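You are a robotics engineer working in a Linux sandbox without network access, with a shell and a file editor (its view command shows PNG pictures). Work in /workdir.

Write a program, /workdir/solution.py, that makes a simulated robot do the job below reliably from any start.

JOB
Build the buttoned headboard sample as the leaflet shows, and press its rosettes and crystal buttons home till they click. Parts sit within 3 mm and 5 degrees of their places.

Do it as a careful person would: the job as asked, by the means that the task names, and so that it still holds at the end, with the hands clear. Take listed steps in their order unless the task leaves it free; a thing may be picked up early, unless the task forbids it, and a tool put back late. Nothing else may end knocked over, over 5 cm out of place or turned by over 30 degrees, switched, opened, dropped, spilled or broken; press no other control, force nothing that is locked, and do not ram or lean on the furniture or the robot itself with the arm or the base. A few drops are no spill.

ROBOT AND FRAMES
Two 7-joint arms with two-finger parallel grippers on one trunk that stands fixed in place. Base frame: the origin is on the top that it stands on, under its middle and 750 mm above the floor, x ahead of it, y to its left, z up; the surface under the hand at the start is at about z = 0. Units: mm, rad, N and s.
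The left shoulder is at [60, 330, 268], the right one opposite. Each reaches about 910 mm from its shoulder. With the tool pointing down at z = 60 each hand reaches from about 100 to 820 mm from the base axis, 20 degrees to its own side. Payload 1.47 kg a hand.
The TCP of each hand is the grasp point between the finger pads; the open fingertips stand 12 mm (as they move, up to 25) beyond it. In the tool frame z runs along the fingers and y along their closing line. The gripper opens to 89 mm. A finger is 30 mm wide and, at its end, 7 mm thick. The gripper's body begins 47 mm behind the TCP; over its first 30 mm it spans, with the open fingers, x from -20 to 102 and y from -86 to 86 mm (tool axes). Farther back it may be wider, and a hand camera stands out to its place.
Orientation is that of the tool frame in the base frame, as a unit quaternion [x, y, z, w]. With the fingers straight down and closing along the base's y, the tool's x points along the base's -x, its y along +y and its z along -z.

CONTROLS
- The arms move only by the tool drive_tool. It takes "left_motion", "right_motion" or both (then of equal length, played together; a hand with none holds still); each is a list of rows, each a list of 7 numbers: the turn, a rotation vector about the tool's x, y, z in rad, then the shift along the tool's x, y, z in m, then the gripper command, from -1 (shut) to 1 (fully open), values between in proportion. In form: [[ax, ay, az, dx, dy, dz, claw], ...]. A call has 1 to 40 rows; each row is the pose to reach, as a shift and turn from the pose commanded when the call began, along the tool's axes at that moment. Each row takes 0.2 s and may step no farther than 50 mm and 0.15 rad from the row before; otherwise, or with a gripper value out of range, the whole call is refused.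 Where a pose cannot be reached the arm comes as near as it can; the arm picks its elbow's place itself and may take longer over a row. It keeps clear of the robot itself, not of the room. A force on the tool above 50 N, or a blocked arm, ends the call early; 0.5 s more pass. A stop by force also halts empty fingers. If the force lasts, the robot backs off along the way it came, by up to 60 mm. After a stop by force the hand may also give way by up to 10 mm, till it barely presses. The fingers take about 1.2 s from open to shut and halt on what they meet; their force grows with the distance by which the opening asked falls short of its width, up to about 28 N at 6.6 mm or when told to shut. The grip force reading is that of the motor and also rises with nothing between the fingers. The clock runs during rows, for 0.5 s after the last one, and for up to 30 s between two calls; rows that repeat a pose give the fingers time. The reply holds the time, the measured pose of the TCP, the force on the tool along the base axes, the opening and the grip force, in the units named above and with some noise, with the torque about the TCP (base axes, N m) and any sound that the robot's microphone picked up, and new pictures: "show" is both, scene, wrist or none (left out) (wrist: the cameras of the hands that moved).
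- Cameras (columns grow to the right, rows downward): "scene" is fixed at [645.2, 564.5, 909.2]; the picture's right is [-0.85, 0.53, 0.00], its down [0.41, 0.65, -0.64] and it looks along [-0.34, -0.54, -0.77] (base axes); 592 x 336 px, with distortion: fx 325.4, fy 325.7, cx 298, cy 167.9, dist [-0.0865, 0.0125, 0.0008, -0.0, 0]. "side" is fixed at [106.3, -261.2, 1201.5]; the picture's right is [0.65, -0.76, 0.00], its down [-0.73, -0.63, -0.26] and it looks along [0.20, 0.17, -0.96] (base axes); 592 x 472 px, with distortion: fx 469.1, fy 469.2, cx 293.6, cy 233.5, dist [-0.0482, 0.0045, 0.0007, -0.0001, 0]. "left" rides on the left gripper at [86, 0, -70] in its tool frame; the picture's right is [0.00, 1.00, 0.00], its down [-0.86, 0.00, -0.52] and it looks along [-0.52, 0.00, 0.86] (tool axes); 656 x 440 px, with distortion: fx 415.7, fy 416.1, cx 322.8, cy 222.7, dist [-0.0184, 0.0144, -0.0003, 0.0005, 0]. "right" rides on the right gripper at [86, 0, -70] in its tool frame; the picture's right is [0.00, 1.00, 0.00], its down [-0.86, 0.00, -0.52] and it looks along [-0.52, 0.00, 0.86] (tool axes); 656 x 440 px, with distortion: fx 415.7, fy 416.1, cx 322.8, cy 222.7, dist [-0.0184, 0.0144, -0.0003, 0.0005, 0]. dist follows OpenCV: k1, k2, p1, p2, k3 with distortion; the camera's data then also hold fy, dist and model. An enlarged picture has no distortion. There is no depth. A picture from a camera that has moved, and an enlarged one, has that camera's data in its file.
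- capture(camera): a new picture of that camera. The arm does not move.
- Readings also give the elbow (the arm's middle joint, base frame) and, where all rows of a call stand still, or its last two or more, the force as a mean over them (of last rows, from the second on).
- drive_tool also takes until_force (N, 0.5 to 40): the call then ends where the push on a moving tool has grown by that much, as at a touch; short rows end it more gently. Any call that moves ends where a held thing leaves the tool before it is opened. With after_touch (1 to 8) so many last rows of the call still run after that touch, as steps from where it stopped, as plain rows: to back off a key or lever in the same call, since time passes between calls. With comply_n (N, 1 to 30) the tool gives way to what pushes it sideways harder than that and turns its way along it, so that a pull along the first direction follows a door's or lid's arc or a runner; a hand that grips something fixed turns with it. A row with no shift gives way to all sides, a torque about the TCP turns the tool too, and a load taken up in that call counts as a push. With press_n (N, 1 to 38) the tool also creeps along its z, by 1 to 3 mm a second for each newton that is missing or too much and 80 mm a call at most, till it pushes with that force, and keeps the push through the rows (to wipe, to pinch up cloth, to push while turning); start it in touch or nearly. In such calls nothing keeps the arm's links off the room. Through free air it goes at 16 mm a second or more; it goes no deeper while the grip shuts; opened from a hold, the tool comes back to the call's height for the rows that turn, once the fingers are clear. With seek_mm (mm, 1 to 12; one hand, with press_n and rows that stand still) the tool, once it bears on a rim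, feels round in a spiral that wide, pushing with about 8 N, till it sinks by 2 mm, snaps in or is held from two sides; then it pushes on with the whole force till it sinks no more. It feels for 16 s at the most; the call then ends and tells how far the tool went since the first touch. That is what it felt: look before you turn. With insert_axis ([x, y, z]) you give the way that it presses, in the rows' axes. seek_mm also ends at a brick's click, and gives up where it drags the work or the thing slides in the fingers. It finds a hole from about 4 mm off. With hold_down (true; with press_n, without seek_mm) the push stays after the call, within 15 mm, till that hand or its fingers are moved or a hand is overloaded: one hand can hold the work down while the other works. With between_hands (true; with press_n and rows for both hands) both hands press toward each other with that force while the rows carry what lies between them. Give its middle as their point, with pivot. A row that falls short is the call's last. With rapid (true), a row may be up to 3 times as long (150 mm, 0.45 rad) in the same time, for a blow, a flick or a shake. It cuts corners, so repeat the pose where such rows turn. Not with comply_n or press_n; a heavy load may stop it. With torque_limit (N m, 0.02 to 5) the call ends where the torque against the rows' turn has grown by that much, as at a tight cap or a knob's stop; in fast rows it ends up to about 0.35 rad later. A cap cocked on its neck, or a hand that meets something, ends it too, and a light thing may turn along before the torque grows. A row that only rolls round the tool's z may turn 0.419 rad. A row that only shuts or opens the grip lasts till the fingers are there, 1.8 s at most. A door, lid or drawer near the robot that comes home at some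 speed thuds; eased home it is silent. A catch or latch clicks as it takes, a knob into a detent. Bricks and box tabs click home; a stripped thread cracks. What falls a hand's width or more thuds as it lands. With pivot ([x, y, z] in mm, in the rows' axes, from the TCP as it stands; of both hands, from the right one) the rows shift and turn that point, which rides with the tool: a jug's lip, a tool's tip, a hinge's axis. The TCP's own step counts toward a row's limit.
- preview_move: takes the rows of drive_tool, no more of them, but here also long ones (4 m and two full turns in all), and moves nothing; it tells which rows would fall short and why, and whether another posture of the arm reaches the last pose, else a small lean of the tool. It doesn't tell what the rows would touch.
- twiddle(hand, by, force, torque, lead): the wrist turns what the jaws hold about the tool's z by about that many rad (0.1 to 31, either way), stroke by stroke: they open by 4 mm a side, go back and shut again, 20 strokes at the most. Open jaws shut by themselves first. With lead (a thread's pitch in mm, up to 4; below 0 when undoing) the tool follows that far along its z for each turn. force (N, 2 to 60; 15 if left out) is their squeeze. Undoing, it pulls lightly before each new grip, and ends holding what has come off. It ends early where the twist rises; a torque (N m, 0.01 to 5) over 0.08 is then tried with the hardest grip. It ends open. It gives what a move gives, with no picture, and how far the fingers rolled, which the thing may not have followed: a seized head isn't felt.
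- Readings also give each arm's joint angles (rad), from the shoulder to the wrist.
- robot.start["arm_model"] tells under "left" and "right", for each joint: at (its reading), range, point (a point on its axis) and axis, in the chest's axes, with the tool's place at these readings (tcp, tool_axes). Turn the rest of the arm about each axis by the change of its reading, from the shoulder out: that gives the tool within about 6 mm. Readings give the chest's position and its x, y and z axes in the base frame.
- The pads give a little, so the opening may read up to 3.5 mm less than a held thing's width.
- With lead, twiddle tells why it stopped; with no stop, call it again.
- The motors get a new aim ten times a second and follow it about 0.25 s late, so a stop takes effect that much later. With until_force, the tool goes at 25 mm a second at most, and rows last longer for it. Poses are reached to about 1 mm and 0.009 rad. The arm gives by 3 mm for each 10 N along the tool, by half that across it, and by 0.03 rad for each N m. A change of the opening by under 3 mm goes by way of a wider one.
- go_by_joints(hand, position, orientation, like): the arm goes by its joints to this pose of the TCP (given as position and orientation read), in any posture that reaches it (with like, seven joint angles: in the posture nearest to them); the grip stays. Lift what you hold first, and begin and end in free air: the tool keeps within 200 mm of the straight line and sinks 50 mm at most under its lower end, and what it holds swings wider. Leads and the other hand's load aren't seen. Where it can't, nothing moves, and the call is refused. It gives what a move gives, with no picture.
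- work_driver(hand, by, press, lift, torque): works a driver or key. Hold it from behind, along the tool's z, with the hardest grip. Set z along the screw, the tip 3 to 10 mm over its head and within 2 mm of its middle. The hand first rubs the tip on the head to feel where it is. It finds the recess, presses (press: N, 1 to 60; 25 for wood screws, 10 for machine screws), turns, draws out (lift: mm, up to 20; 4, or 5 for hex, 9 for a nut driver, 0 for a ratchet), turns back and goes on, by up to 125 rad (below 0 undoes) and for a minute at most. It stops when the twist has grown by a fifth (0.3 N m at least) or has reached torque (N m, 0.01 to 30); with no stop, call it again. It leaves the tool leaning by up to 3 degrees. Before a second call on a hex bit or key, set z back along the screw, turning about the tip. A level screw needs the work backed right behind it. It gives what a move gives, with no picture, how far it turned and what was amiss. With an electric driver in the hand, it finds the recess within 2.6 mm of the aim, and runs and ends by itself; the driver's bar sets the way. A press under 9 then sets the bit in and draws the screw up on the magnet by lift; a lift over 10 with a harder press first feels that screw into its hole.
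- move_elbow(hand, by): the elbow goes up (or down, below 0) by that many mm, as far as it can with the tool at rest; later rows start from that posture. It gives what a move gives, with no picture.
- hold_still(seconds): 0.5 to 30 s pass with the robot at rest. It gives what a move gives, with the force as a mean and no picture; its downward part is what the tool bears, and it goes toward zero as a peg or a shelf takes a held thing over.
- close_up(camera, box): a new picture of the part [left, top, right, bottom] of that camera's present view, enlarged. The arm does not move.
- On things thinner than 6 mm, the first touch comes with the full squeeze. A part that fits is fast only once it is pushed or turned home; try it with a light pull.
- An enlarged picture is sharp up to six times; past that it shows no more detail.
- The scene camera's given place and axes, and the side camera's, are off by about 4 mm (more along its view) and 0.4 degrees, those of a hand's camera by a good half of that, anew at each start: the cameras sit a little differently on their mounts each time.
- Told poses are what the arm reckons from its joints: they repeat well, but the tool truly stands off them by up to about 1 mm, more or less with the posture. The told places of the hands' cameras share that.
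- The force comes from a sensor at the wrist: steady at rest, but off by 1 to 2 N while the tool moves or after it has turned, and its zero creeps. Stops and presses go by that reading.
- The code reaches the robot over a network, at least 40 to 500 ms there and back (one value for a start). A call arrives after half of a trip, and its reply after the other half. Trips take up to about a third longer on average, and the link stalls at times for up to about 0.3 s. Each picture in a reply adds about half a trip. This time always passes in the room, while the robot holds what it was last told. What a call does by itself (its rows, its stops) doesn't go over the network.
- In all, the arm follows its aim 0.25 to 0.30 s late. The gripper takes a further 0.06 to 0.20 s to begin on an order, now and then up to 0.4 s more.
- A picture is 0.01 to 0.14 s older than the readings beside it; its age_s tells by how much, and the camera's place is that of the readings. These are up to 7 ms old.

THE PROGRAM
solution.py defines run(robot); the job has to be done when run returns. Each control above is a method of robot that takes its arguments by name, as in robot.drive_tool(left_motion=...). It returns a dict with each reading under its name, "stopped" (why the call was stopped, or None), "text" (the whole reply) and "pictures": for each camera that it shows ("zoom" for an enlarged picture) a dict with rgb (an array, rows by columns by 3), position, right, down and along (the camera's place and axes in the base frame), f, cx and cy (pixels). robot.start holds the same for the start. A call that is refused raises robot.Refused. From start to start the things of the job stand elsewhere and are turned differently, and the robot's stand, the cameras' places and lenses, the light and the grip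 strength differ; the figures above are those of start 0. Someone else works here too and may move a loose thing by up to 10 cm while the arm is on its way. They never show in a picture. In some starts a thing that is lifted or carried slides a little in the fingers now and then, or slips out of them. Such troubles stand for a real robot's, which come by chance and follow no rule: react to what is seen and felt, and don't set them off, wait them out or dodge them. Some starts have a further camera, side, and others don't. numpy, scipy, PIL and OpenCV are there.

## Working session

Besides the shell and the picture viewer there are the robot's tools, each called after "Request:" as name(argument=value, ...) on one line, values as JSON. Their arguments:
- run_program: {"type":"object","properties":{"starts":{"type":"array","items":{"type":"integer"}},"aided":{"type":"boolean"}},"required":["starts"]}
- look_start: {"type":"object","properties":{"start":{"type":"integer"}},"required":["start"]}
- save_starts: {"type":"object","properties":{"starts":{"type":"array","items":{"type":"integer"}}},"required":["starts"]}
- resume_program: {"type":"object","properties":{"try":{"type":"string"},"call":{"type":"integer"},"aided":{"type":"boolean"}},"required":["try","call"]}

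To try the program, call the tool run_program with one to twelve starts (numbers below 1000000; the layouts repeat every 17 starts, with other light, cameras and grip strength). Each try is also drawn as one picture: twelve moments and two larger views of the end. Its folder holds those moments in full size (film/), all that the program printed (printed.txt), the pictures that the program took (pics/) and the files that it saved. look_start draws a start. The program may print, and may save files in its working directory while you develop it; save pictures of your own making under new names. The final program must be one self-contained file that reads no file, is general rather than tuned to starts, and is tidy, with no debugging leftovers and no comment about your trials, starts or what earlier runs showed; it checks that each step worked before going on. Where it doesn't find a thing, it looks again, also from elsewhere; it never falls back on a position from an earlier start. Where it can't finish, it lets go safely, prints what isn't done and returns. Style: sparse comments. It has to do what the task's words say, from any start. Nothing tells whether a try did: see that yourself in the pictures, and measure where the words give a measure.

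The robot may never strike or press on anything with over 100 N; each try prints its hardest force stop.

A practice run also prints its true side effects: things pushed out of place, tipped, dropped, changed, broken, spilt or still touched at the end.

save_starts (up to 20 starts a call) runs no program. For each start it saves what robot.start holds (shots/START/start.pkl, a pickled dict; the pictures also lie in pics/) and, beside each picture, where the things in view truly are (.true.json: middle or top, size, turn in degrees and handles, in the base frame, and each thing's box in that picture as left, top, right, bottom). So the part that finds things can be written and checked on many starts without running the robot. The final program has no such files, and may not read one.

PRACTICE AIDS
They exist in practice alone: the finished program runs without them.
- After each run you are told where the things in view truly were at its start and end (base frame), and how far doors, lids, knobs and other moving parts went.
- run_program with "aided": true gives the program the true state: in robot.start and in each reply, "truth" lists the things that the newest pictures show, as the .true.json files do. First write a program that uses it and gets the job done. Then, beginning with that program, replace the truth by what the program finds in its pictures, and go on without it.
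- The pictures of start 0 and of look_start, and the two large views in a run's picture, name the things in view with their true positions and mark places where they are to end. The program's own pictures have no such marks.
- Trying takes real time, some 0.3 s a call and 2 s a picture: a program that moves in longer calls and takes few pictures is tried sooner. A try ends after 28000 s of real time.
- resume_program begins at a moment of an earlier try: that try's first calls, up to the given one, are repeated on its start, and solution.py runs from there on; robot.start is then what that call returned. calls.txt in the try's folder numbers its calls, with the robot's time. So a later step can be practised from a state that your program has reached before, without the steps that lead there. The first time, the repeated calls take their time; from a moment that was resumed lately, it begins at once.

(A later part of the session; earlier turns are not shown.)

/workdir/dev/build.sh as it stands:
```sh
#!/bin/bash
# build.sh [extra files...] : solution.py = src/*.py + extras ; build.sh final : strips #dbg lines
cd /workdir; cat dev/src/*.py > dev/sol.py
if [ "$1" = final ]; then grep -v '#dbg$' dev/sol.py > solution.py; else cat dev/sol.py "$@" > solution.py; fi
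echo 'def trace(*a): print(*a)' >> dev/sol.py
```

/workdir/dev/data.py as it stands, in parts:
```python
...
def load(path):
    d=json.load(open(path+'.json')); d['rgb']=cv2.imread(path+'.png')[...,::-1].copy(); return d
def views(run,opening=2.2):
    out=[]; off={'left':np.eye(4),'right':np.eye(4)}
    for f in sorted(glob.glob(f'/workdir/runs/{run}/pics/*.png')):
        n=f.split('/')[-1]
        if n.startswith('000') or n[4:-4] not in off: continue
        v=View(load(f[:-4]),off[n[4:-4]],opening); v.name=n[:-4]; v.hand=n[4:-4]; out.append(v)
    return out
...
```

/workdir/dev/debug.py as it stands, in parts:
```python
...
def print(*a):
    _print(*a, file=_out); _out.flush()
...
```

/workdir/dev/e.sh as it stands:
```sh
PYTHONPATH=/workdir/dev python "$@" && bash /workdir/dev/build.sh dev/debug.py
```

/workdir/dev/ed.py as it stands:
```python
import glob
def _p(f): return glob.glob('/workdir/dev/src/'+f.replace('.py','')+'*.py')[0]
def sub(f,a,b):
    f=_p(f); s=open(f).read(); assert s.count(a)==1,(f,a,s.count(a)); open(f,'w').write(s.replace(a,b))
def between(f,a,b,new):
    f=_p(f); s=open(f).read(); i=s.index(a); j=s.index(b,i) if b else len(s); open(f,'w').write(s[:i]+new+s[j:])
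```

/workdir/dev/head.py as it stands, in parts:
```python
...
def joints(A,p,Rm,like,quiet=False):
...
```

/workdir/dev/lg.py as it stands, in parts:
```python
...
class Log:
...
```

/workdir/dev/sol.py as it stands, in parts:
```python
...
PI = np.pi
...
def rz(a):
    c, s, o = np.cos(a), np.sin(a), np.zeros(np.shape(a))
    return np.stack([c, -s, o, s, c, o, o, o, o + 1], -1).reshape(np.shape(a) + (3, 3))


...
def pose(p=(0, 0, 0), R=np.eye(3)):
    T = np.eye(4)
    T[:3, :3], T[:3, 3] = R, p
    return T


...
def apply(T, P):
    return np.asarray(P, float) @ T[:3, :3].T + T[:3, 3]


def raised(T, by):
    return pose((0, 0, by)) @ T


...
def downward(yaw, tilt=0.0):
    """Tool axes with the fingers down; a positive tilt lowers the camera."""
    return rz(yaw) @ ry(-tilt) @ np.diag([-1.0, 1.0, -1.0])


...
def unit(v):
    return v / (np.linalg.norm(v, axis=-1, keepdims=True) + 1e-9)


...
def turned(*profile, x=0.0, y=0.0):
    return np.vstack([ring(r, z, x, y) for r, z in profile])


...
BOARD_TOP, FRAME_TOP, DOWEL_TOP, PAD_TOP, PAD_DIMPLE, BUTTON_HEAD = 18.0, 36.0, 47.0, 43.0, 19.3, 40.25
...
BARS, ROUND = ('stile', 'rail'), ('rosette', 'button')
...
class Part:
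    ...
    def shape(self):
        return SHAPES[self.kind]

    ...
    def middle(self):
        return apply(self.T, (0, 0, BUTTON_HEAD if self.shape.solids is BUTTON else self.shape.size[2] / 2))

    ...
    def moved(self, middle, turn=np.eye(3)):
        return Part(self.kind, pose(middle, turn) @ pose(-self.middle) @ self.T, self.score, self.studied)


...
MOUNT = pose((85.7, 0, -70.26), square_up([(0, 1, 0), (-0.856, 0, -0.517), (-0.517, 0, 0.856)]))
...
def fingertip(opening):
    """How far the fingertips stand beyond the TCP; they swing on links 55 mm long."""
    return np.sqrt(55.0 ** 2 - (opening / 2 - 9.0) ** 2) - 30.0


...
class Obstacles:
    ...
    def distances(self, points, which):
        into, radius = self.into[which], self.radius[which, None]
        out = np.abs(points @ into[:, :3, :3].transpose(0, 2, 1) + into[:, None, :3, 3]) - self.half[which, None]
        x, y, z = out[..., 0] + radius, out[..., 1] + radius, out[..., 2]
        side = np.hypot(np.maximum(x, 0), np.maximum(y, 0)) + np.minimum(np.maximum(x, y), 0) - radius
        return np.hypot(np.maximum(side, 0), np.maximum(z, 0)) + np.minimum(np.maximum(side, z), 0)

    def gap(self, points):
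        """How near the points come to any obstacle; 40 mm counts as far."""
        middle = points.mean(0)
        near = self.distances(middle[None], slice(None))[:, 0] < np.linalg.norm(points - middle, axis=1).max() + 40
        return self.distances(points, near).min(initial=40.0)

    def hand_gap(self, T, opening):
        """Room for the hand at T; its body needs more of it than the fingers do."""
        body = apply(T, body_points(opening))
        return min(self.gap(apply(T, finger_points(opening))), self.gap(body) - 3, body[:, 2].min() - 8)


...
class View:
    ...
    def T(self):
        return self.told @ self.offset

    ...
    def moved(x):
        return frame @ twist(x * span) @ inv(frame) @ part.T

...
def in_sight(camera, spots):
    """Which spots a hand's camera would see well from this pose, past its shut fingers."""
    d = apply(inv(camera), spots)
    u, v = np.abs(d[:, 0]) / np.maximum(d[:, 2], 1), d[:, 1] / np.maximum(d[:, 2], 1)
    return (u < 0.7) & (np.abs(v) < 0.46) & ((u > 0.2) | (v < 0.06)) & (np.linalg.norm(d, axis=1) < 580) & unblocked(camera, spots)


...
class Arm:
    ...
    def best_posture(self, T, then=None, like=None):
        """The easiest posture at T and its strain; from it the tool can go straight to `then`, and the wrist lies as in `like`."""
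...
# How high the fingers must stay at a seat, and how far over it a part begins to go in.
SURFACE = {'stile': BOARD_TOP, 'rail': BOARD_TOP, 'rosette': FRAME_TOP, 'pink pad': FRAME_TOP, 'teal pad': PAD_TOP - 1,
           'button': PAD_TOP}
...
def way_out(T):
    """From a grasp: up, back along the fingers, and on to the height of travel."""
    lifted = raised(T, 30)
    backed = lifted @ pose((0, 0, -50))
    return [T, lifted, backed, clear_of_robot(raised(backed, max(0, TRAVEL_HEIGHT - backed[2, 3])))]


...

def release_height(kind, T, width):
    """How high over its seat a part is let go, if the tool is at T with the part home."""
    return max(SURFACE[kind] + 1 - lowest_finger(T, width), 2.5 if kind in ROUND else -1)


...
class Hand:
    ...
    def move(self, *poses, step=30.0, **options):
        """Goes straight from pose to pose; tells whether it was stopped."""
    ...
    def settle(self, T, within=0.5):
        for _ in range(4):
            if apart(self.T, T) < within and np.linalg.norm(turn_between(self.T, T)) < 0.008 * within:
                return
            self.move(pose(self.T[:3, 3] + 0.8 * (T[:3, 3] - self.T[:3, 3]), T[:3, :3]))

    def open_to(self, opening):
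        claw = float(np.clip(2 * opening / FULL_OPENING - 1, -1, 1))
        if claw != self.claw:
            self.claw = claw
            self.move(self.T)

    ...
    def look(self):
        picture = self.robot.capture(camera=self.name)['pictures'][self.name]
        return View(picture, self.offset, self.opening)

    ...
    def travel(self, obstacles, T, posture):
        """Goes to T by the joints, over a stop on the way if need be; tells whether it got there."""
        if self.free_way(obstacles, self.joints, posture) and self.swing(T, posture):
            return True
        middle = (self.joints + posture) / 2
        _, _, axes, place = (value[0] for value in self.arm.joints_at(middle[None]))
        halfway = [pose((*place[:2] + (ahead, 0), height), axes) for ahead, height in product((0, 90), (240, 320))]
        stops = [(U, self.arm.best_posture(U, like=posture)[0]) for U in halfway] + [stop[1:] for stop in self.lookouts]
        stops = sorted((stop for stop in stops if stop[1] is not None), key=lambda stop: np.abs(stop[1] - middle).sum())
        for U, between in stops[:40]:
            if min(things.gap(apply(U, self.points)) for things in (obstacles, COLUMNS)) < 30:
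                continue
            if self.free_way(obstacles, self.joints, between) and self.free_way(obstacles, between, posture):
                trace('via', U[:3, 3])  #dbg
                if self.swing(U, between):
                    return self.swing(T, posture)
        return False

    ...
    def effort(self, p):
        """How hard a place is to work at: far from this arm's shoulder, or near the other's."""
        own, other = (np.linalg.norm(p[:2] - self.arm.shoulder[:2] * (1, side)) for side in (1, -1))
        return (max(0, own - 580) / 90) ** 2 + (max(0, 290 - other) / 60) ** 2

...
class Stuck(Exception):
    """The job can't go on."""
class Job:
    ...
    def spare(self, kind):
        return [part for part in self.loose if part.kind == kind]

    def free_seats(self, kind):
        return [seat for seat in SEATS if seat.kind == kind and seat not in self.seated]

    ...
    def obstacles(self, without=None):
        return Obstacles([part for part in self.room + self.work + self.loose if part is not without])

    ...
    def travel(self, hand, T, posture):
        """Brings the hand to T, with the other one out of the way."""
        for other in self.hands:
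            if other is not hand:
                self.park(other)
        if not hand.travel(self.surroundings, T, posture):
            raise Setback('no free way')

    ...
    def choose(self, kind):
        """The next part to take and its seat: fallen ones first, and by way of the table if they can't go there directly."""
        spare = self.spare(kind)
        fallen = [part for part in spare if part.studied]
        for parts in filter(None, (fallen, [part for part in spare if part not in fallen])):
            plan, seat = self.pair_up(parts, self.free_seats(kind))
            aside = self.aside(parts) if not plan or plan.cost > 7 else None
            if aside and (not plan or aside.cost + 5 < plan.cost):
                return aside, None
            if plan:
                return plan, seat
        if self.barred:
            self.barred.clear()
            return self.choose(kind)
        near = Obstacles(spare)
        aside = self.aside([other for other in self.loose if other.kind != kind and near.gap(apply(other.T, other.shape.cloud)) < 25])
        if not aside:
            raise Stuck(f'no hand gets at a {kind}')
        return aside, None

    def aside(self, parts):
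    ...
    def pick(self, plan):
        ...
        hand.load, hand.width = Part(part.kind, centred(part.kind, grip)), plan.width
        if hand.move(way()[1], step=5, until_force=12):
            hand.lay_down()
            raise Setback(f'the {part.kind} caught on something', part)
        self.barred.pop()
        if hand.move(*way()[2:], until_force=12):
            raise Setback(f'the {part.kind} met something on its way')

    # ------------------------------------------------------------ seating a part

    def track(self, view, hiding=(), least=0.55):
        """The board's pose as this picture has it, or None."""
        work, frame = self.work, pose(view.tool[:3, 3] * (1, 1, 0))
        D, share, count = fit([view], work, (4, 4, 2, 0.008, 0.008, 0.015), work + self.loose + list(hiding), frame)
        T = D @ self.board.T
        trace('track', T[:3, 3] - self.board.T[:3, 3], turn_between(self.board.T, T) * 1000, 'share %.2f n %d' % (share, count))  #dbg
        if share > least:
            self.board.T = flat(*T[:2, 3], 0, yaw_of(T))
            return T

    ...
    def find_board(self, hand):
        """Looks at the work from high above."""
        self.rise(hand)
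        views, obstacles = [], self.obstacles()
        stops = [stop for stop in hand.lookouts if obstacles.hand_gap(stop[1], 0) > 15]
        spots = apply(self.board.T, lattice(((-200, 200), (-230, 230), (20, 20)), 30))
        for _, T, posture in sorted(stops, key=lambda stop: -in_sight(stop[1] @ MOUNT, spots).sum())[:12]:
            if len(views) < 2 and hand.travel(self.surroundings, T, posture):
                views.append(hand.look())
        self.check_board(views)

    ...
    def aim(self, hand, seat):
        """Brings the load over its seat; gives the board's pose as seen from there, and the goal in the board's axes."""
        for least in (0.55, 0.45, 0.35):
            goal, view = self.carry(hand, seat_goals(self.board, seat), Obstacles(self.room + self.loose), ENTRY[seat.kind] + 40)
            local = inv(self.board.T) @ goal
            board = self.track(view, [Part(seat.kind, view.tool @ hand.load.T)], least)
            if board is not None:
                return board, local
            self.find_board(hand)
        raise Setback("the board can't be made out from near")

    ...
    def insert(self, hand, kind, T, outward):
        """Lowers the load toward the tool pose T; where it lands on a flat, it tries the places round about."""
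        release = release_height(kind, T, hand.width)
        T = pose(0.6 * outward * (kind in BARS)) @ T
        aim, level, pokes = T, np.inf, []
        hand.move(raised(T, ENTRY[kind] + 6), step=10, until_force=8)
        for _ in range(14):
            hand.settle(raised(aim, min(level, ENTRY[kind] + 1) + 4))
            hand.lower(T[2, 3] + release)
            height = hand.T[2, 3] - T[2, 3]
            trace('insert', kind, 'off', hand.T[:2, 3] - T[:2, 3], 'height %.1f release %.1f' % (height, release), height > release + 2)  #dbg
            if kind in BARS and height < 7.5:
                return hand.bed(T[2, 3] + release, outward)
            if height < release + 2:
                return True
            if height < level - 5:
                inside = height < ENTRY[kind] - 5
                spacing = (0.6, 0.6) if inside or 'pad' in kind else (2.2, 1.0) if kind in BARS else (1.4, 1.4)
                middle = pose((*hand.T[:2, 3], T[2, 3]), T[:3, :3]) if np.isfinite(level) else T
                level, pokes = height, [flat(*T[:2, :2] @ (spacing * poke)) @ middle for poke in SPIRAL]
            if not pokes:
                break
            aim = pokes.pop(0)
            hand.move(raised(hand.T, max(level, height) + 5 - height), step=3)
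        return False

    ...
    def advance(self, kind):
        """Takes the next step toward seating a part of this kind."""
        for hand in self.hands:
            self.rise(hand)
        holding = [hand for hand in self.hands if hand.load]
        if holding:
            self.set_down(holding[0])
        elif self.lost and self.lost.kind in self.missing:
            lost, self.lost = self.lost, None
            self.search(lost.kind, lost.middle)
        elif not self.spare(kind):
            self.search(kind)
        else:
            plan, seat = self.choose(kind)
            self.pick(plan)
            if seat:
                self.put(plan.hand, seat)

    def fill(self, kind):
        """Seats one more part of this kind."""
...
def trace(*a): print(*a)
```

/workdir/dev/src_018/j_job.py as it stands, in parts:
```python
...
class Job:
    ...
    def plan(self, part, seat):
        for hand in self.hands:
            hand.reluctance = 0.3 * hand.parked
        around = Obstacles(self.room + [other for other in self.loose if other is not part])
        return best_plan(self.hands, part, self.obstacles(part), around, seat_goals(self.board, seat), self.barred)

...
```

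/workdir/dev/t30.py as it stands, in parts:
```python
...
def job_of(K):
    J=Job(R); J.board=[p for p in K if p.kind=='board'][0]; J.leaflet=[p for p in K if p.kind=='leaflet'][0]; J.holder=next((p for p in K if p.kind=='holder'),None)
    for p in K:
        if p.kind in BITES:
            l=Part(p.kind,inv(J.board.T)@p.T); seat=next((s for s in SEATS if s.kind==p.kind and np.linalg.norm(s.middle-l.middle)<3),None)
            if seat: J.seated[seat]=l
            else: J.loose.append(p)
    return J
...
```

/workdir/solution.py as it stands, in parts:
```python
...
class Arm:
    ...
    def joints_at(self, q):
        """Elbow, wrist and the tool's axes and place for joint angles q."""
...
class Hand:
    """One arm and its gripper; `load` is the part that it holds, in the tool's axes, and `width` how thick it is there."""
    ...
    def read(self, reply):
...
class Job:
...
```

```bash
cd /workdir; sed -n '328,337p' runs/020_start1/calls.txt | cut -c1-250; sed -n '341,350p' runs/020_start3/calls.txt | cut -c1-250; grep -B6 -A2 'slipped' runs/020_start1/trace.txt runs/020_start3/trace.txt runs/017*/trace.txt | cut -c1-200
```

```text
328 683.8 s capture
329 685.1 s drive_tool
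330 688.5 s drive_tool
331 690.1 s drive_tool
332 692.2 s drive_tool
333 693.2 s drive_tool
334 695.0 s drive_tool
335 697.0 s go_by_joints
336 697.3 s capture
337 699.3 s go_by_joints
341 669.4 s capture
342 670.4 s drive_tool
343 673.7 s drive_tool
344 675.7 s drive_tool
345 677.6 s drive_tool
346 681.4 s drive_tool
347 685.5 s drive_tool
348 687.2 s drive_tool
349 690.7 s go_by_joints
350 690.9 s capture
runs/020_start1/trace.txt-[320] HEARD snap
runs/020_start1/trace.txt-[320] press height 0.4 True ['snap']
runs/020_start1/trace.txt-[322] pick left rosette [ 84.9 228.7   9. ] cost 3.9 tilt 0.45 lean 0.00 28.0 39.0 [ 1.6 -0.8  0.   2.9 -0.1  1.5 -0.2]
runs/020_start1/trace.txt-[325] locate rosette [ 85.5 229.1   9. ] moved [0.6 0.4 0. ] score 0.72 alike 1.00 True
runs/020_start1/trace.txt-[328] locate rosette [ 85.7 230.    9. ] moved [0.2 1.  0. ] score 0.67 alike 0.99 True
runs/020_start1/trace.txt-[330] at grasp [ 0.4 -0.8 -0.4]
runs/020_start1/trace.txt:rosette: the rosette slipped out
runs/020_start1/trace.txt-[332] SETBACK
runs/020_start1/trace.txt-[333] STOPPED drive_tool stopped in row 1 (left hand): the held thing left the tool; the commanded pose is now the measured one
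--
runs/020_start3/trace.txt-[333] press height -0.1 True ['snap']
runs/020_start3/trace.txt-[335] pick left pink pad [319.6 400.2  12.5] cost 0.6 tilt 0.00 lean 0.00 56.0 67.0 [-0.3 -0.6  0.   2.8  0.   1.   1.3]
runs/020_start3/trace.txt-[338] locate pink pad [320.3 400.2  12.5] moved [ 0.6 -0.   0. ] score 0.91 alike 1.00 True
runs/020_start3/trace.txt-[341] locate pink pad [319.7 399.8  12.5] moved [-0.6 -0.3  0. ] score 0.88 alike 1.00 True
runs/020_start3/trace.txt-[343] at grasp [ 0.1  0.3 -0.2]
runs/020_start3/trace.txt-[346] STOPPED drive_tool stopped in row 4 (left hand): the held thing left the tool; the commanded pose is now the measured one
runs/020_start3/trace.txt:pink pad: the pink pad slipped out
runs/020_start3/trace.txt-[346] SETBACK
runs/020_start3/trace.txt-[360] survey 6
--
runs/017_start1/trace.txt-[190] pick left rosette [420.4 388.1   9. ] cost 0.4 tilt 0.00 44 [-0.1 -0.3 -0.   2.5 -0.   0.9  1.4]
runs/017_start1/trace.txt-[194] locate rosette [420.9 387.6   9. ] moved [ 0.5 -0.5  0. ] share 0.82 alike 1.00 n 227
runs/017_start1/trace.txt-[197] locate rosette [421.1 387.2   9. ] moved [ 0.2 -0.4  0. ] share 0.82 alike 1.00 n 275
runs/017_start1/trace.txt-[200] at grasp [ 0.1 -0.4 -0. ]
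runs/017_start1/trace.txt-[204] HEARD thud
runs/017_start1/trace.txt-[204] STOPPED go_by_joints stopped (left hand): the held thing left the tool; the commanded pose is now the measured one
runs/017_start1/trace.txt:rosette: the rosette slipped out
runs/017_start1/trace.txt-[204] SETBACK
runs/017_start1/trace.txt-[215] survey 5
--
runs/017_start2/trace.txt-[358] pick left teal pad [459.9 746.   12.5] cost 0.0 tilt 0.00 72 [-0.8  0.4  0.   1.7 -0.   1.   2.6]
runs/017_start2/trace.txt-[361] locate teal pad [459.9 746.   12.5] moved [0.  0.1 0. ] share 0.88 alike 1.00 n 177
runs/017_start2/trace.txt-[364] locate teal pad [459.7 746.   12.5] moved [-0.2 -0.   0. ] share 0.90 alike 1.00 n 188
runs/017_start2/trace.txt-[365] at grasp [-0.3 -0.2 -0.6]
runs/017_start2/trace.txt-[369] HEARD thud
runs/017_start2/trace.txt-[369] STOPPED go_by_joints stopped (left hand): the held thing left the tool; the commanded pose is now the measured one
runs/017_start2/trace.txt:teal pad: the teal pad slipped out
runs/017_start2/trace.txt-[369] SETBACK
runs/017_start2/trace.txt-[378] survey 4
```

```bash
cd /workdir/dev; cat > /tmp/e1.py <<'EOF'
from ed import *
sub('h_', "'teal pad': PAD_TOP - 1,", "'teal pad': PAD_TOP - 2,")
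sub('h_', "def release_height(", '''def best_sweep(hands, part, obstacles):
    """A straight push with shut fingertips that brings a hemmed-in round part into the open: (hand, start, way, posture)."""
    cloud, options = apply(raised(part.T, 2), part.shape.cloud), []
    ground = np.array([*part.middle[:2], part.lowest + 5])
    for heading, length in product(np.arange(180) * PI / 90, range(40, 201, 20)):
        way = length * rz(heading)[:, 0]
        hemmed = obstacles.distances(turned((28, 0), (42, 0)) + ground + way, slice(None)).min(0) < 1
        options.append((10 * hemmed.mean() + length / 100 + max(0, unit(way) @ part.T[:3, 2]), heading, way))
    for _, heading, way in sorted(options, key=lambda option: option[0]):
        steps, behind = np.linspace(0, 1, 15)[:, None] * way, ((cloud - ground) @ unit(way)).min() - 18
        if any(obstacles.gap(cloud + step) < min(obstacles.gap(cloud), 0) - 1.5 for step in steps):
            continue
        for aside, turn in product((0, -3, 3, -6, 6), (-PI / 2, PI / 2)):
            start = pose(ground + rz(heading) @ (behind, aside, fingertip(0)), downward(heading + turn))
            if all(obstacles.hand_gap(T, 0) > 2 for T in [pose(step) @ start for step in steps] + way_out(start)):
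                for hand in sorted(hands, key=lambda hand: hand.effort(ground)):
                    posture, strain = hand.arm.best_posture(way_out(start)[3], pose(way) @ start)
                    if strain < 3:
                        return hand, start, way, posture


def release_height(''')
sub('j_', '''        aside = self.aside([other for other in self.loose if other.kind != kind and near.gap(apply(other.T, other.shape.cloud)) < 25])
        if not aside:
            raise Stuck(f'no hand gets at a {kind}')
        return aside, None
''', '''        blockers = [other for other in self.loose if other.kind != kind and near.gap(apply(other.T, other.shape.cloud)) < 25]
        return self.aside(blockers), None
''')
sub('j_', '''    # ------------------------------------------------------------ seating a part
''', '''    def sweep(self, kind):
        """Pushes a part that lies hemmed in to where the fingers have room for it."""
        for part in self.spare(kind) if kind in ROUND else ():
            found = best_sweep(self.hands, part, self.obstacles(part))
            if found:
                break
        else:
            raise Stuck(f'no hand gets at a {kind}')
        hand, start, way, posture = found
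        trace('sweep', hand.name, part.middle, start[:3, 3], way)  #dbg
        hand.open_to(0)
        self.travel(hand, way_out(start)[3], posture)
        hand.move(way_out(start)[2], until_force=5)
        hand.settle(way_out(start)[2], 1.0)
        if not hand.move(start, step=2.5, until_force=3):
            hand.move(pose(way) @ start, step=5, until_force=3)
        trace('swept', hand.T[:3, 3], hand.stopped)  #dbg
        self.loose.remove(part)
        self.lost = part.moved(part.middle + (hand.T - start)[:3, 3] * (1, 1, 0))

    # ------------------------------------------------------------ seating a part
''')
sub('j_', '''            plan, seat = self.choose(kind)
            self.pick(plan)
            if seat:
''', '''            plan, seat = self.choose(kind)
            if not plan:
                return self.sweep(kind)
            self.pick(plan)
            if seat:
''')
sub('j_', "def track(self, view, hiding=(), least=0.55):", "def track(self, view, hiding=(), strictness=1.0):")
sub('j_', "        if share > least:\n", "        if share > strictness * (0.62 if self.free_seats('pink pad') else 0.48):\n")
sub('j_', "for least in (0.55, 0.45, 0.35):", "for strictness in (1.0, 0.85, 0.7):")
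sub('j_', "view.tool @ hand.load.T)], least)", "view.tool @ hand.load.T)], strictness)")
sub('j_', '''        for _, T, posture in sorted(stops, key=lambda stop: -in_sight(stop[1] @ MOUNT, spots).sum())[:12]:
            if len(views) < 2 and hand.travel(self.surroundings, T, posture):
                views.append(hand.look())
''', '''        for _, T, _ in sorted(stops, key=lambda stop: -in_sight(stop[1] @ MOUNT, spots).sum())[:30]:
            posture, strain = hand.arm.best_posture(T, like=hand.joints)
            if len(views) < 2 and strain < 3 and hand.travel(self.surroundings, T, posture):
                views.append(hand.look())
''')
sub('j_', '''            if height < release + 2:
                return True
''', '''            if height < release + 2 and ('pad' not in kind or BOARD_TOP + height < FRAME_TOP - 1):
                return True
''')
sub('i_', '''        stops = sorted((stop for stop in stops if stop[1] is not None), key=lambda stop: np.abs(stop[1] - middle).sum())
        for U, between in stops[:40]:
''', '''        stops = [(U, q) for U, q in stops if q is not None and (not self.load or q[5] * self.joints[5] > 0)]
        for U, between in sorted(stops, key=lambda stop: np.abs(stop[1] - middle).sum())[:40]:
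''')
EOF
bash e.sh /tmp/e1.py
cat > t33.py <<'EOF'
from lg import *
from t30 import job_of,tell
np.set_printoptions(precision=1,suppress=True)
L=Log('020_start12'); c=[x for x in L.fits if x[1]=='track'][-1]
K=[Part(k,T) for k,T in c[5]]
c0=[x for x in L.fits if x[1]=='any_round_pose'][0]; K+=[Part(k,T) for k,T in c0[5] if k in('leaflet','holder')]
J=job_of(K); print([(p.kind,p.middle,p.lean) for p in J.loose])
J.loose=[p for p in J.loose if p.lean>1]; p=J.loose[0]
t=time.time(); r=best_sweep(J.hands,p,J.obstacles(p)); print(time.time()-t, r and (r[0].name,r[1],r[2]))
print(J.holder.T,J.board.T)
EOF
python t33.py
```

```text
[('button', array([315.8,  86.2,  15. ]), np.float64(1.5559587971542643)), ('button', array([495.4,  82.2, 119.8]), np.float64(0.0038891610796156655))]Traceback (most recent call last):
  File "/workdir/dev/t33.py", line 9, in <module>
    t=time.time(); r=best_sweep(J.hands,p,J.obstacles(p)); print(time.time()-t, r and (r[0].name,r[1],r[2]))
      ^^^^
NameError: name 'time' is not defined. Did you forget to import 'time'?
```

```bash
cd /workdir/dev; sed -i '1a import time' t33.py; python t33.py
```

```text
[('button', array([315.8,  86.2,  15. ]), np.float64(1.5559587971542643)), ('button', array([495.4,  82.2, 119.8]), np.float64(0.0038891610796156655))]
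0.5581798553466797 ('left', array([[ -1. ,   0. ,   0. , 318.8],
       [  0. ,   1. ,   0. ,  58.4],
       [  0. ,   0. ,  -1. ,  29.3],
       [  0. ,   0. ,   0. ,   1. ]]), array([  0., 120.,   0.]))
[[ -0.    1.    0.  280. ]
 [ -1.   -0.    0.  -18.9]
 [  0.    0.    1.    0. ]
 [  0.    0.    0.    1. ]] [[  1.   -0.1   0.  465.1]
 [  0.1   1.    0.   -6. ]
 [  0.    0.    1.    0. ]
 [  0.    0.    0.    1. ]]
```

```bash
cd /workdir/dev; cat > x_slip.py <<'EOF'


import os
_start = int(os.getcwd().split('start')[-1]); _rng = np.random.default_rng(_start)
_P = {'stile': 0.2, 'rail': 0.2, 'rosette': 0.3, 'pink pad': 0.2, 'teal pad': 0.2, 'button': 0.35}; _left = [6]
_pick, _swing = Job.pick, Hand.swing
def _picked(job, plan):
    _pick(job, plan)
    plan.hand.doomed = _left[0] > 0 and not plan.part.studied and _rng.random() < _P[plan.part.kind]
def _swung(hand, T, posture):
    if hand.load and getattr(hand, 'doomed', 0):
        hand.doomed = False; _left[0] -= 1; f = _rng.choice([0, _rng.random(), _rng.random(), 1])
        q = hand.joints + f * (posture - hand.joints); _, _, R, p = (v[0] for v in hand.arm.joints_at(q[None]))
        d = unit(T[:3, 3] - hand.T[:3, 3]) * 25 * (0 < f < 1)
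        if f: _swing(hand, pose(p, R), q)
        rows = hand.rows([pose(d) @ hand.T], 10)
        for r in rows: r[6] = min(1, 2 * (hand.width + 12) / 89 - 1)
        trace('FORCED DROP', hand.load.kind, hand.T[:3, 3], 'f %.2f' % f)
        load, hand.load = hand.load, None
        hand.read(hand.robot.drive_tool(**{hand.name + '_motion': rows + rows[-1:] * 3}))
        hand.load = load; hand.move(hand.T)
        trace('NOT DROPPED')
    return _swing(hand, T, posture)
Job.pick, Hand.swing = _picked, _swung
EOF
cd ..; bash dev/build.sh dev/debug.py dev/x_slip.py; python -c "import ast;ast.parse(open('solution.py').read())"
```

```text
(no output)
```

Request:
run_program(starts=[29,21,24,25,26,28], aided=true)

```text
start 29: the program ran to its end; ended at 503 s after 206 calls; force stops 0; side effects: none; picture: runs/021_start29/film.png
truly, at the start (base frame, mm): plywood backboard middle [465.0, -6.0, 24.0], turned -85.0 degrees; short stile middle [435.0, -194.0, 9.0], turned 1.0 degrees; long rail middle [415.0, -324.0, 9.0], turned -2.0 degrees; short stile middle [312.0, -262.0, 9.0], turned 2.0 degrees; long rail middle [414.0, -442.0, 9.0], turned -170.0 degrees; pink velvet pad middle [365.0, 257.0, 13.0], turned 5.0 degrees; teal velvet pad middle [280.0, 275.0, 13.0], turned 0.0 degrees; teal velvet pad middle [457.0, 248.0, 13.0], turned -3.0 degrees; pink velvet pad middle [541.0, 275.0, 13.0], turned 0.0 degrees; corner rosette middle [739.0, 268.0, 9.0], turned 83.0 degrees; corner rosette middle [660.0, 402.0, 9.0], turned -103.0 degrees; corner rosette middle [178.0, 361.0, 9.0], turned 86.0 degrees; corner rosette middle [560.0, 459.0, 9.0], turned 54.0 degrees; crystal stud button middle [131.0, 206.0, 25.0], turned 159.0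 degrees; crystal stud button middle [313.0, 100.0, 15.0], turned 8.0 degrees; crystal stud button middle [217.0, 42.0, 25.0], turned 20.0 degrees
truly, at the end (base frame, mm): plywood backboard middle [465.0, -6.0, 24.0], turned -85.0 degrees; short stile middle [440.0, -185.0, 9.0], turned -2.0 degrees; long rail middle [415.0, -324.0, 9.0], turned -2.0 degrees; short stile middle [477.0, -135.0, 27.0], turned 5.0 degrees; long rail middle [414.0, -442.0, 9.0], turned -170.0 degrees; pink velvet pad middle [365.0, 257.0, 13.0], turned 5.0 degrees; teal velvet pad middle [280.0, 275.0, 13.0], turned 0.0 degrees; teal velvet pad middle [457.0, 248.0, 13.0], turned -3.0 degrees; pink velvet pad middle [541.0, 275.0, 13.0], turned 0.0 degrees; corner rosette middle [739.0, 268.0, 9.0], turned 83.0 degrees; corner rosette middle [660.0, 402.0, 9.0], turned -103.0 degrees; corner rosette middle [178.0, 361.0, 9.0], turned 86.0 degrees; corner rosette middle [560.0, 459.0, 9.0], turned 54.0 degrees; crystal stud button middle [131.0, 206.0, 25.0], turned 159.0 degrees; crystal stud button middle [313.0, 100.0, 15.0], turned 8.0 degrees; crystal stud button middle [217.0, 42.0, 25.0], turned 20.0 degrees

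start 21: the program ran to its end; ended at 443 s after 208 calls; force stops 0; side effects: none; picture: runs/021_start21/film.png
truly, at the start (base frame, mm): plywood backboard middle [454.0, 7.0, 24.0], turned -95.0 degrees; short stile middle [441.0, -196.0, 9.0], turned -6.0 degrees; long rail middle [431.0, -330.0, 9.0], turned -178.0 degrees; short stile middle [466.0, -263.0, 9.0], turned -2.0 degrees; long rail middle [452.0, -389.0, 9.0], turned 2.0 degrees; pink velvet pad middle [364.0, 305.0, 13.0], turned -6.0 degrees; teal velvet pad middle [187.0, 209.0, 13.0], turned -12.0 degrees; teal velvet pad middle [509.0, 263.0, 13.0], turned 175.0 degrees; pink velvet pad middle [656.0, 305.0, 13.0], turned 174.0 degrees; corner rosette middle [446.0, 456.0, 9.0], turned -20.0 degrees; corner rosette middle [555.0, 424.0, 9.0], turned -35.0 degrees; corner rosette middle [278.0, 272.0, 9.0], turned 20.0 degrees; corner rosette middle [317.0, 529.0, 9.0], turned -75.0 degrees; crystal stud button middle [288.0, 141.0, 31.0], turned 89.0 degrees; crystal stud button middle [172.0, -91.0, 25.0], turned -177.0 degrees; crystal stud button middle [215.0, -140.0, 25.0], turned 4.0 degrees
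truly, at the end (base frame, mm): plywood backboard middle [454.0, 7.0, 24.0], turned -95.0 degrees; short stile middle [441.0, -122.0, 27.0], turned -5.0 degrees; long rail middle [354.0, 17.0, 27.0], turned -95.0 degrees; short stile middle [466.0, 136.0, 27.0], turned -5.0 degrees; long rail middle [452.0, -377.0, 16.0], turned -2.0 degrees; pink velvet pad middle [364.0, 305.0, 13.0], turned -6.0 degrees; teal velvet pad middle [187.0, 209.0, 13.0], turned -12.0 degrees; teal velvet pad middle [509.0, 263.0, 13.0], turned 175.0 degrees; pink velvet pad middle [656.0, 305.0, 13.0], turned 174.0 degrees; corner rosette middle [446.0, 456.0, 9.0], turned -20.0 degrees; corner rosette middle [555.0, 424.0, 9.0], turned -35.0 degrees; corner rosette middle [278.0, 272.0, 9.0], turned 20.0 degrees; corner rosette middle [317.0, 529.0, 9.0], turned -75.0 degrees; crystal stud button middle [288.0, 141.0, 31.0], turned 89.0 degrees; crystal stud button middle [172.0, -91.0, 25.0], turned -177.0 degrees; crystal stud button middle [215.0, -140.0, 25.0], turned 4.0 degrees

start 24: the program ran to its end; ended at 745 s after 304 calls; force stops 0; side effects: none; picture: runs/021_start24/film.png
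truly, at the start (base frame, mm): plywood backboard middle [450.0, 282.0, 24.0], turned -90.0 degrees; short stile middle [456.0, 81.0, 9.0], turned 9.0 degrees; long rail middle [408.0, -83.0, 9.0], turned -1.0 degrees; short stile middle [480.0, 5.0, 9.0], turned -1.0 degrees; long rail middle [420.0, -134.0, 9.0], turned 0.0 degrees; pink velvet pad middle [420.0, 548.0, 13.0], turned -8.0 degrees; teal velvet pad middle [283.0, 520.0, 13.0], turned 2.0 degrees; teal velvet pad middle [242.0, 722.0, 13.0], turned 102.0 degrees; pink velvet pad middle [646.0, 624.0, 13.0], turned -46.0 degrees; corner rosette middle [178.0, 411.0, 9.0], turned -39.0 degrees; corner rosette middle [479.0, 807.0, 9.0], turned 57.0 degrees; corner rosette middle [419.0, 679.0, 9.0], turned 134.0 degrees; corner rosette middle [504.0, 720.0, 9.0], turned 173.0 degrees; crystal stud button middle [254.0, 400.0, 25.0], turned -79.0 degrees; crystal stud button middle [164.0, 224.0, 25.0], turned 72.0 degrees; crystal stud button middle [189.0, 155.0, 25.0], turned 145.0 degrees
truly, at the end (base frame, mm): plywood backboard middle [449.0, 281.0, 24.0], turned -90.0 degrees; short stile middle [449.0, 152.0, 27.0], turned 0.0 degrees; long rail middle [350.0, 282.0, 27.0], turned 90.0 degrees; short stile middle [450.0, 411.0, 27.0], turned 180.0 degrees; long rail middle [549.0, 281.0, 27.0], turned 90.0 degrees; pink velvet pad middle [420.0, 548.0, 13.0], turned -8.0 degrees; teal velvet pad middle [283.0, 520.0, 13.0], turned 2.0 degrees; teal velvet pad middle [242.0, 722.0, 13.0], turned 102.0 degrees; pink velvet pad middle [646.0, 624.0, 13.0], turned -46.0 degrees; corner rosette middle [318.0, 167.0, 14.0], turned -85.0 degrees; corner rosette middle [548.0, 152.0, 45.0],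 turned -152.0 degrees; corner rosette middle [350.0, 410.0, 45.0], turned 104.0 degrees; corner rosette middle [548.0, 410.0, 45.0], turned -159.0 degrees; crystal stud button middle [254.0, 400.0, 25.0], turned -79.0 degrees; crystal stud button middle [164.0, 224.0, 25.0], turned 72.0 degrees; crystal stud button middle [189.0, 155.0, 25.0], turned 145.0 degrees

start 25: the program ran to its end; ended at 2165 s after 993 calls; force stops 0; side effects: none; picture: runs/021_start25/film.png
truly, at the start (base frame, mm): plywood backboard middle [442.0, -106.0, 24.0], turned -91.0 degrees; short stile middle [471.0, -297.0, 9.0], turned -5.0 degrees; long rail middle [612.0, -432.0, 9.0], turned -9.0 degrees; short stile middle [445.0, -358.0, 9.0], turned 0.0 degrees; long rail middle [407.0, -567.0, 9.0], turned 171.0 degrees; pink velvet pad middle [354.0, 145.0, 13.0], turned -2.0 degrees; teal velvet pad middle [280.0, 175.0, 13.0], turned 0.0 degrees; teal velvet pad middle [475.0, 177.0, 13.0], turned 3.0 degrees; pink velvet pad middle [731.0, 286.0, 13.0], turned 158.0 degrees; corner rosette middle [91.0, 161.0, 9.0], turned 94.0 degrees; corner rosette middle [370.0, 374.0, 9.0], turned -106.0 degrees; corner rosette middle [182.0, 194.0, 9.0], turned 110.0 degrees; corner rosette middle [197.0, 369.0, 9.0], turned 58.0 degrees; crystal stud button middle [163.0, -33.0, 25.0], turned -145.0 degrees; crystal stud button middle [577.0, 127.0, 25.0], turned -129.0 degrees; crystal stud button middle [172.0, -109.0, 25.0], turned 52.0 degrees
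truly, at the end (base frame, mm): plywood backboard middle [462.0, -106.0, 24.0], turned -92.0 degrees; short stile middle [465.0, 23.0, 27.0], turned -1.0 degrees; long rail middle [544.0, -388.0, 9.0], turned 150.0 degrees; short stile middle [458.0, -235.0, 27.0], turned -2.0 degrees; long rail middle [407.0, -567.0, 9.0], turned 171.0 degrees; pink velvet pad middle [354.0, 145.0, 13.0], turned -2.0 degrees; teal velvet pad middle [280.0, 175.0, 13.0], turned 0.0 degrees; teal velvet pad middle [475.0, 177.0, 13.0], turned 3.0 degrees; pink velvet pad middle [731.0, 286.0, 13.0], turned 158.0 degrees; corner rosette middle [91.0, 161.0, 9.0], turned 94.0 degrees; corner rosette middle [370.0, 374.0, 9.0], turned -106.0 degrees; corner rosette middle [182.0, 194.0, 9.0], turned 110.0 degrees; corner rosette middle [197.0, 369.0, 9.0], turned 58.0 degrees; crystal stud button middle [163.0, -33.0, 25.0], turned -145.0 degrees; crystal stud button middle [577.0, 127.0, 25.0], turned -129.0 degrees; crystal stud button middle [172.0, -109.0, 25.0], turned 52.0 degrees

start 26: the program ran to its end; ended at 453 s after 192 calls; force stops 0; side effects: none; picture: runs/021_start26/film.png
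truly, at the start (base frame, mm): plywood backboard middle [456.0, -2.0, 24.0], turned -86.0 degrees; short stile middle [433.0, -204.0, 9.0], turned 2.0 degrees; long rail middle [477.0, -489.0, 9.0], turned -31.0 degrees; short stile middle [438.0, -263.0, 9.0], turned 1.0 degrees; long rail middle [418.0, -346.0, 9.0], turned -8.0 degrees; pink velvet pad middle [379.0, 260.0, 13.0], turned -2.0 degrees; teal velvet pad middle [197.0, 321.0, 13.0], turned -27.0 degrees; teal velvet pad middle [454.0, 275.0, 13.0], turned 0.0 degrees; pink velvet pad middle [598.0, 296.0, 13.0], turned 124.0 degrees; corner rosette middle [327.0, 447.0, 9.0], turned 118.0 degrees; corner rosette middle [495.0, 411.0, 9.0], turned 73.0 degrees; corner rosette middle [688.0, 418.0, 9.0], turned -23.0 degrees; corner rosette middle [526.0, 184.0, 9.0], turned -31.0 degrees; crystal stud button middle [311.0, 262.0, 25.0], turned -7.0 degrees; crystal stud button middle [222.0, 100.0, 25.0], turned 15.0 degrees; crystal stud button middle [221.0, -60.0, 25.0], turned 168.0 degrees
truly, at the end (base frame, mm): plywood backboard middle [456.0, -2.0, 24.0], turned -86.0 degrees; short stile middle [433.0, -197.0, 9.0], turned 0.0 degrees; long rail middle [477.0, -489.0, 9.0], turned -31.0 degrees; short stile middle [435.0, -240.0, 16.0], turned 0.0 degrees; long rail middle [418.0, -346.0, 9.0], turned -8.0 degrees; pink velvet pad middle [379.0, 260.0, 13.0], turned -2.0 degrees; teal velvet pad middle [197.0, 321.0, 13.0], turned -27.0 degrees; teal velvet pad middle [454.0, 275.0, 13.0], turned 0.0 degrees; pink velvet pad middle [598.0, 296.0, 13.0], turned 124.0 degrees; corner rosette middle [327.0, 447.0, 9.0], turned 118.0 degrees; corner rosette middle [495.0, 411.0, 9.0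], turned 73.0 degrees; corner rosette middle [688.0, 418.0, 9.0], turned -23.0 degrees; corner rosette middle [526.0, 184.0, 9.0], turned -31.0 degrees; crystal stud button middle [311.0, 262.0, 25.0], turned -7.0 degrees; crystal stud button middle [222.0, 100.0, 25.0], turned 15.0 degrees; crystal stud button middle [221.0, -60.0, 25.0], turned 168.0 degrees

start 28: the program ran to its end; ended at 1197 s after 530 calls; force stops 0; side effects: none; picture: runs/021_start28/film.png
truly, at the start (base frame, mm): plywood backboard middle [448.0, 198.0, 24.0], turned -92.0 degrees; short stile middle [459.0, -20.0, 9.0], turned 6.0 degrees; long rail middle [500.0, -98.0, 9.0], turned 4.0 degrees; short stile middle [146.0, 4.0, 9.0], turned 66.0 degrees; long rail middle [339.0, -220.0, 9.0], turned 180.0 degrees; pink velvet pad middle [198.0, 458.0, 13.0], turned 88.0 degrees; teal velvet pad middle [243.0, 644.0, 13.0], turned -35.0 degrees; teal velvet pad middle [454.0, 475.0, 13.0], turned 0.0 degrees; pink velvet pad middle [648.0, 510.0, 13.0], turned -107.0 degrees; corner rosette middle [613.0, 619.0, 9.0], turned -24.0 degrees; corner rosette middle [508.0, 637.0, 9.0], turned -65.0 degrees; corner rosette middle [350.0, 456.0, 9.0], turned -2.0 degrees; corner rosette middle [372.0, 643.0, 9.0], turned 97.0 degrees; crystal stud button middle [330.0, 505.0, 25.0], turned 21.0 degrees; crystal stud button middle [202.0, 207.0, 25.0], turned 171.0 degrees; crystal stud button middle [153.0, 226.0, 25.0], turned 82.0 degrees
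truly, at the end (base frame, mm): plywood backboard middle [448.0, 198.0, 24.0], turned -92.0 degrees; short stile middle [445.0, 69.0, 27.0], turned -2.0 degrees; long rail middle [548.0, 195.0, 27.0], turned 88.0 degrees; short stile middle [452.0, 328.0, 27.0], turned 178.0 degrees; long rail middle [349.0, 201.0, 27.0], turned -92.0 degrees; pink velvet pad middle [446.0, 114.0, 31.0], turned 88.0 degrees; teal velvet pad middle [450.0, 225.0, 56.0], turned -92.0 degrees; teal velvet pad middle [449.0, 225.0, 31.0], turned -93.0 degrees; pink velvet pad middle [452.0, 283.0, 31.0], turned 88.0 degrees; corner rosette middle [543.0, 66.0, 45.0], turned 123.0 degrees; corner rosette middle [551.0, 324.0, 45.0], turned -37.0 degrees; corner rosette middle [346.0, 72.0, 45.0], turned -155.0 degrees; corner rosette middle [353.0, 330.0, 45.0], turned 67.0 degrees; crystal stud button middle [330.0, 505.0, 25.0], turned 21.0 degrees; crystal stud button middle [202.0, 207.0, 25.0], turned 171.0 degrees; crystal stud button middle [153.0, 226.0, 25.0], turned 82.0 degrees
```

```bash
cd /workdir; for s in 29 21 26; do echo "=== $s"; sed -n '/FORCED/,$p' runs/021_start$s/trace.txt | grep -v -E 'step |refused|via ' | cut -c1-230 | head -50; done
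```

```text
=== 29
[101] FORCED DROP stile [429.1 -90.1 209.8] f 0.52
[102] HEARD thud
stile: the stile slipped out
[103] SETBACK
[122] survey 8
[122] board again [-0.7  0.7  0. ] share 0.63
[122] suspects stile [(array([430.9, -83.1,  27. ]), 0.77), (array([265.9,  45.9,   9. ]), 0.37), (array([289.9, -92.1,   9. ]), 0.3)]
[131]    long [0.78, 0.68, 0.78] [0.95, 0.66, 0.71, 0.72]
[131] study stile [430.9 -83.1  27. ] 0.77 -> [433.5 -83.6  26.9] lean 0.01 low 17.5 score 0.66 True 4
[131] pick right stile [433.5 -83.6  26.9] cost 0.9 tilt 0.00 lean 0.00 32.0 48.0 [-0.   0.   0.6  2.2 -0.   0.9 -2.7]
[134] locate stile [433.2 -84.   26.9] moved [-0.3 -0.5  0. ] score 0.79 alike 0.95 True
[138] locate stile [434.2 -83.6  26.9] moved [1.  0.4 0. ] score 0.76 alike 0.97 True
[140] locate stile [434.2 -83.7  26.9] moved [ 0.  -0.1  0. ] score 0.82 alike 1.00 True
[141] at grasp [-0.4  0.4  0.1]
[147]    fingers 0.91
[147] in hand stile (array([-0. , -0.2,  0.8]), array([-0.2,  5.5, -5.9]))
[147] track [-0.1  0.2  0.1] [-0.6  2.   2.7] share 0.84 n 136
[155] insert stile off [0.4 0.3] height -0.5 release -1.0 False
[156]    bed 0.4 [-0.4 -0.5] [-1.5  2.5  2.1] None
[160] track [-0.4 -0.1 -0.3] [-1.   1.5  1.3] share 0.83 n 184
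[160] inspect stile [ 0.3 -0.6 -0.5] [ 6.1  2.9 -0.9] share 0.85 []
[161] pick right stile [ 434.3 -193.7    9. ] cost 2.0 tilt 0.00 lean 0.00 32.0 38.0 [ 0.2 -0.1  0.1  2.4  0.   0.9  0.3]
[164] locate stile [ 434.6 -194.1    9. ] moved [ 0.3 -0.4  0. ] score 0.75 alike 0.82 True
[168] locate stile [ 434.5 -194.3    9. ] moved [-0.1 -0.2  0. ] score 0.69 alike 0.96 True
[170] locate stile [ 434.5 -193.7    9. ] moved [-0.   0.6  0. ] score 0.73 alike 1.00 True
[171] at grasp [-0.3 -0.2 -0.7]
[175] FORCED DROP stile [ 438.2 -188.5  160.3] f 0.02
[176] HEARD thud
stile: the stile slipped out
[177] SETBACK
[196] survey 8
[196] board again [ 1.  -1.6 -0. ] share 0.74
[196] suspects stile [(array([ 440.5, -185.6,    9. ]), 0.92), (array([ 371.5, -182.6,    9. ]), 0.56), (array([266.5,  30.4,   9. ]), 0.47), (array([290.5, -89.6,   9. ]), 0.34)]
[205]    long [0.72, 0.7, 0.7] [0.59, 0.69, 1.0, 0.74]
[205] study stile [ 440.5 -185.6    9. ] 0.92 -> [ 440.  -184.5    8.9] lean 0.00 low -0.4 score 0.61 True 4
Stopped: no hand gets at a stile.
Not seated: 1 x stile, 2 x rail, 4 x rosette, 2 x pink pad, 2 x teal pad, 8 x button
cpu 72
=== 21
[177] FORCED DROP rail [ 452.1 -388.7  160. ] f 0.00
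[178] HEARD thud
rail: the rail slipped out
[179] SETBACK
[198] survey 9
[198] board again [-0.1  0.2  0. ] share 0.86
[198] suspects rail [(array([ 453.2, -377.4,    9. ]), 0.76)]
[207]    long [0.46, 0.41, 0.53] [1.0, 1.0, 0.85, 1.0]
[207] study rail [ 453.2 -377.4    9. ] 0.76 -> [ 453.7 -381.7   19.8] lean 1.20 low 1.6 score 0.53 True 4
Stopped: no hand gets at a rail.
Not seated: 1 x rail, 4 x rosette, 2 x pink pad, 2 x teal pad, 8 x button
cpu 40
=== 26
```

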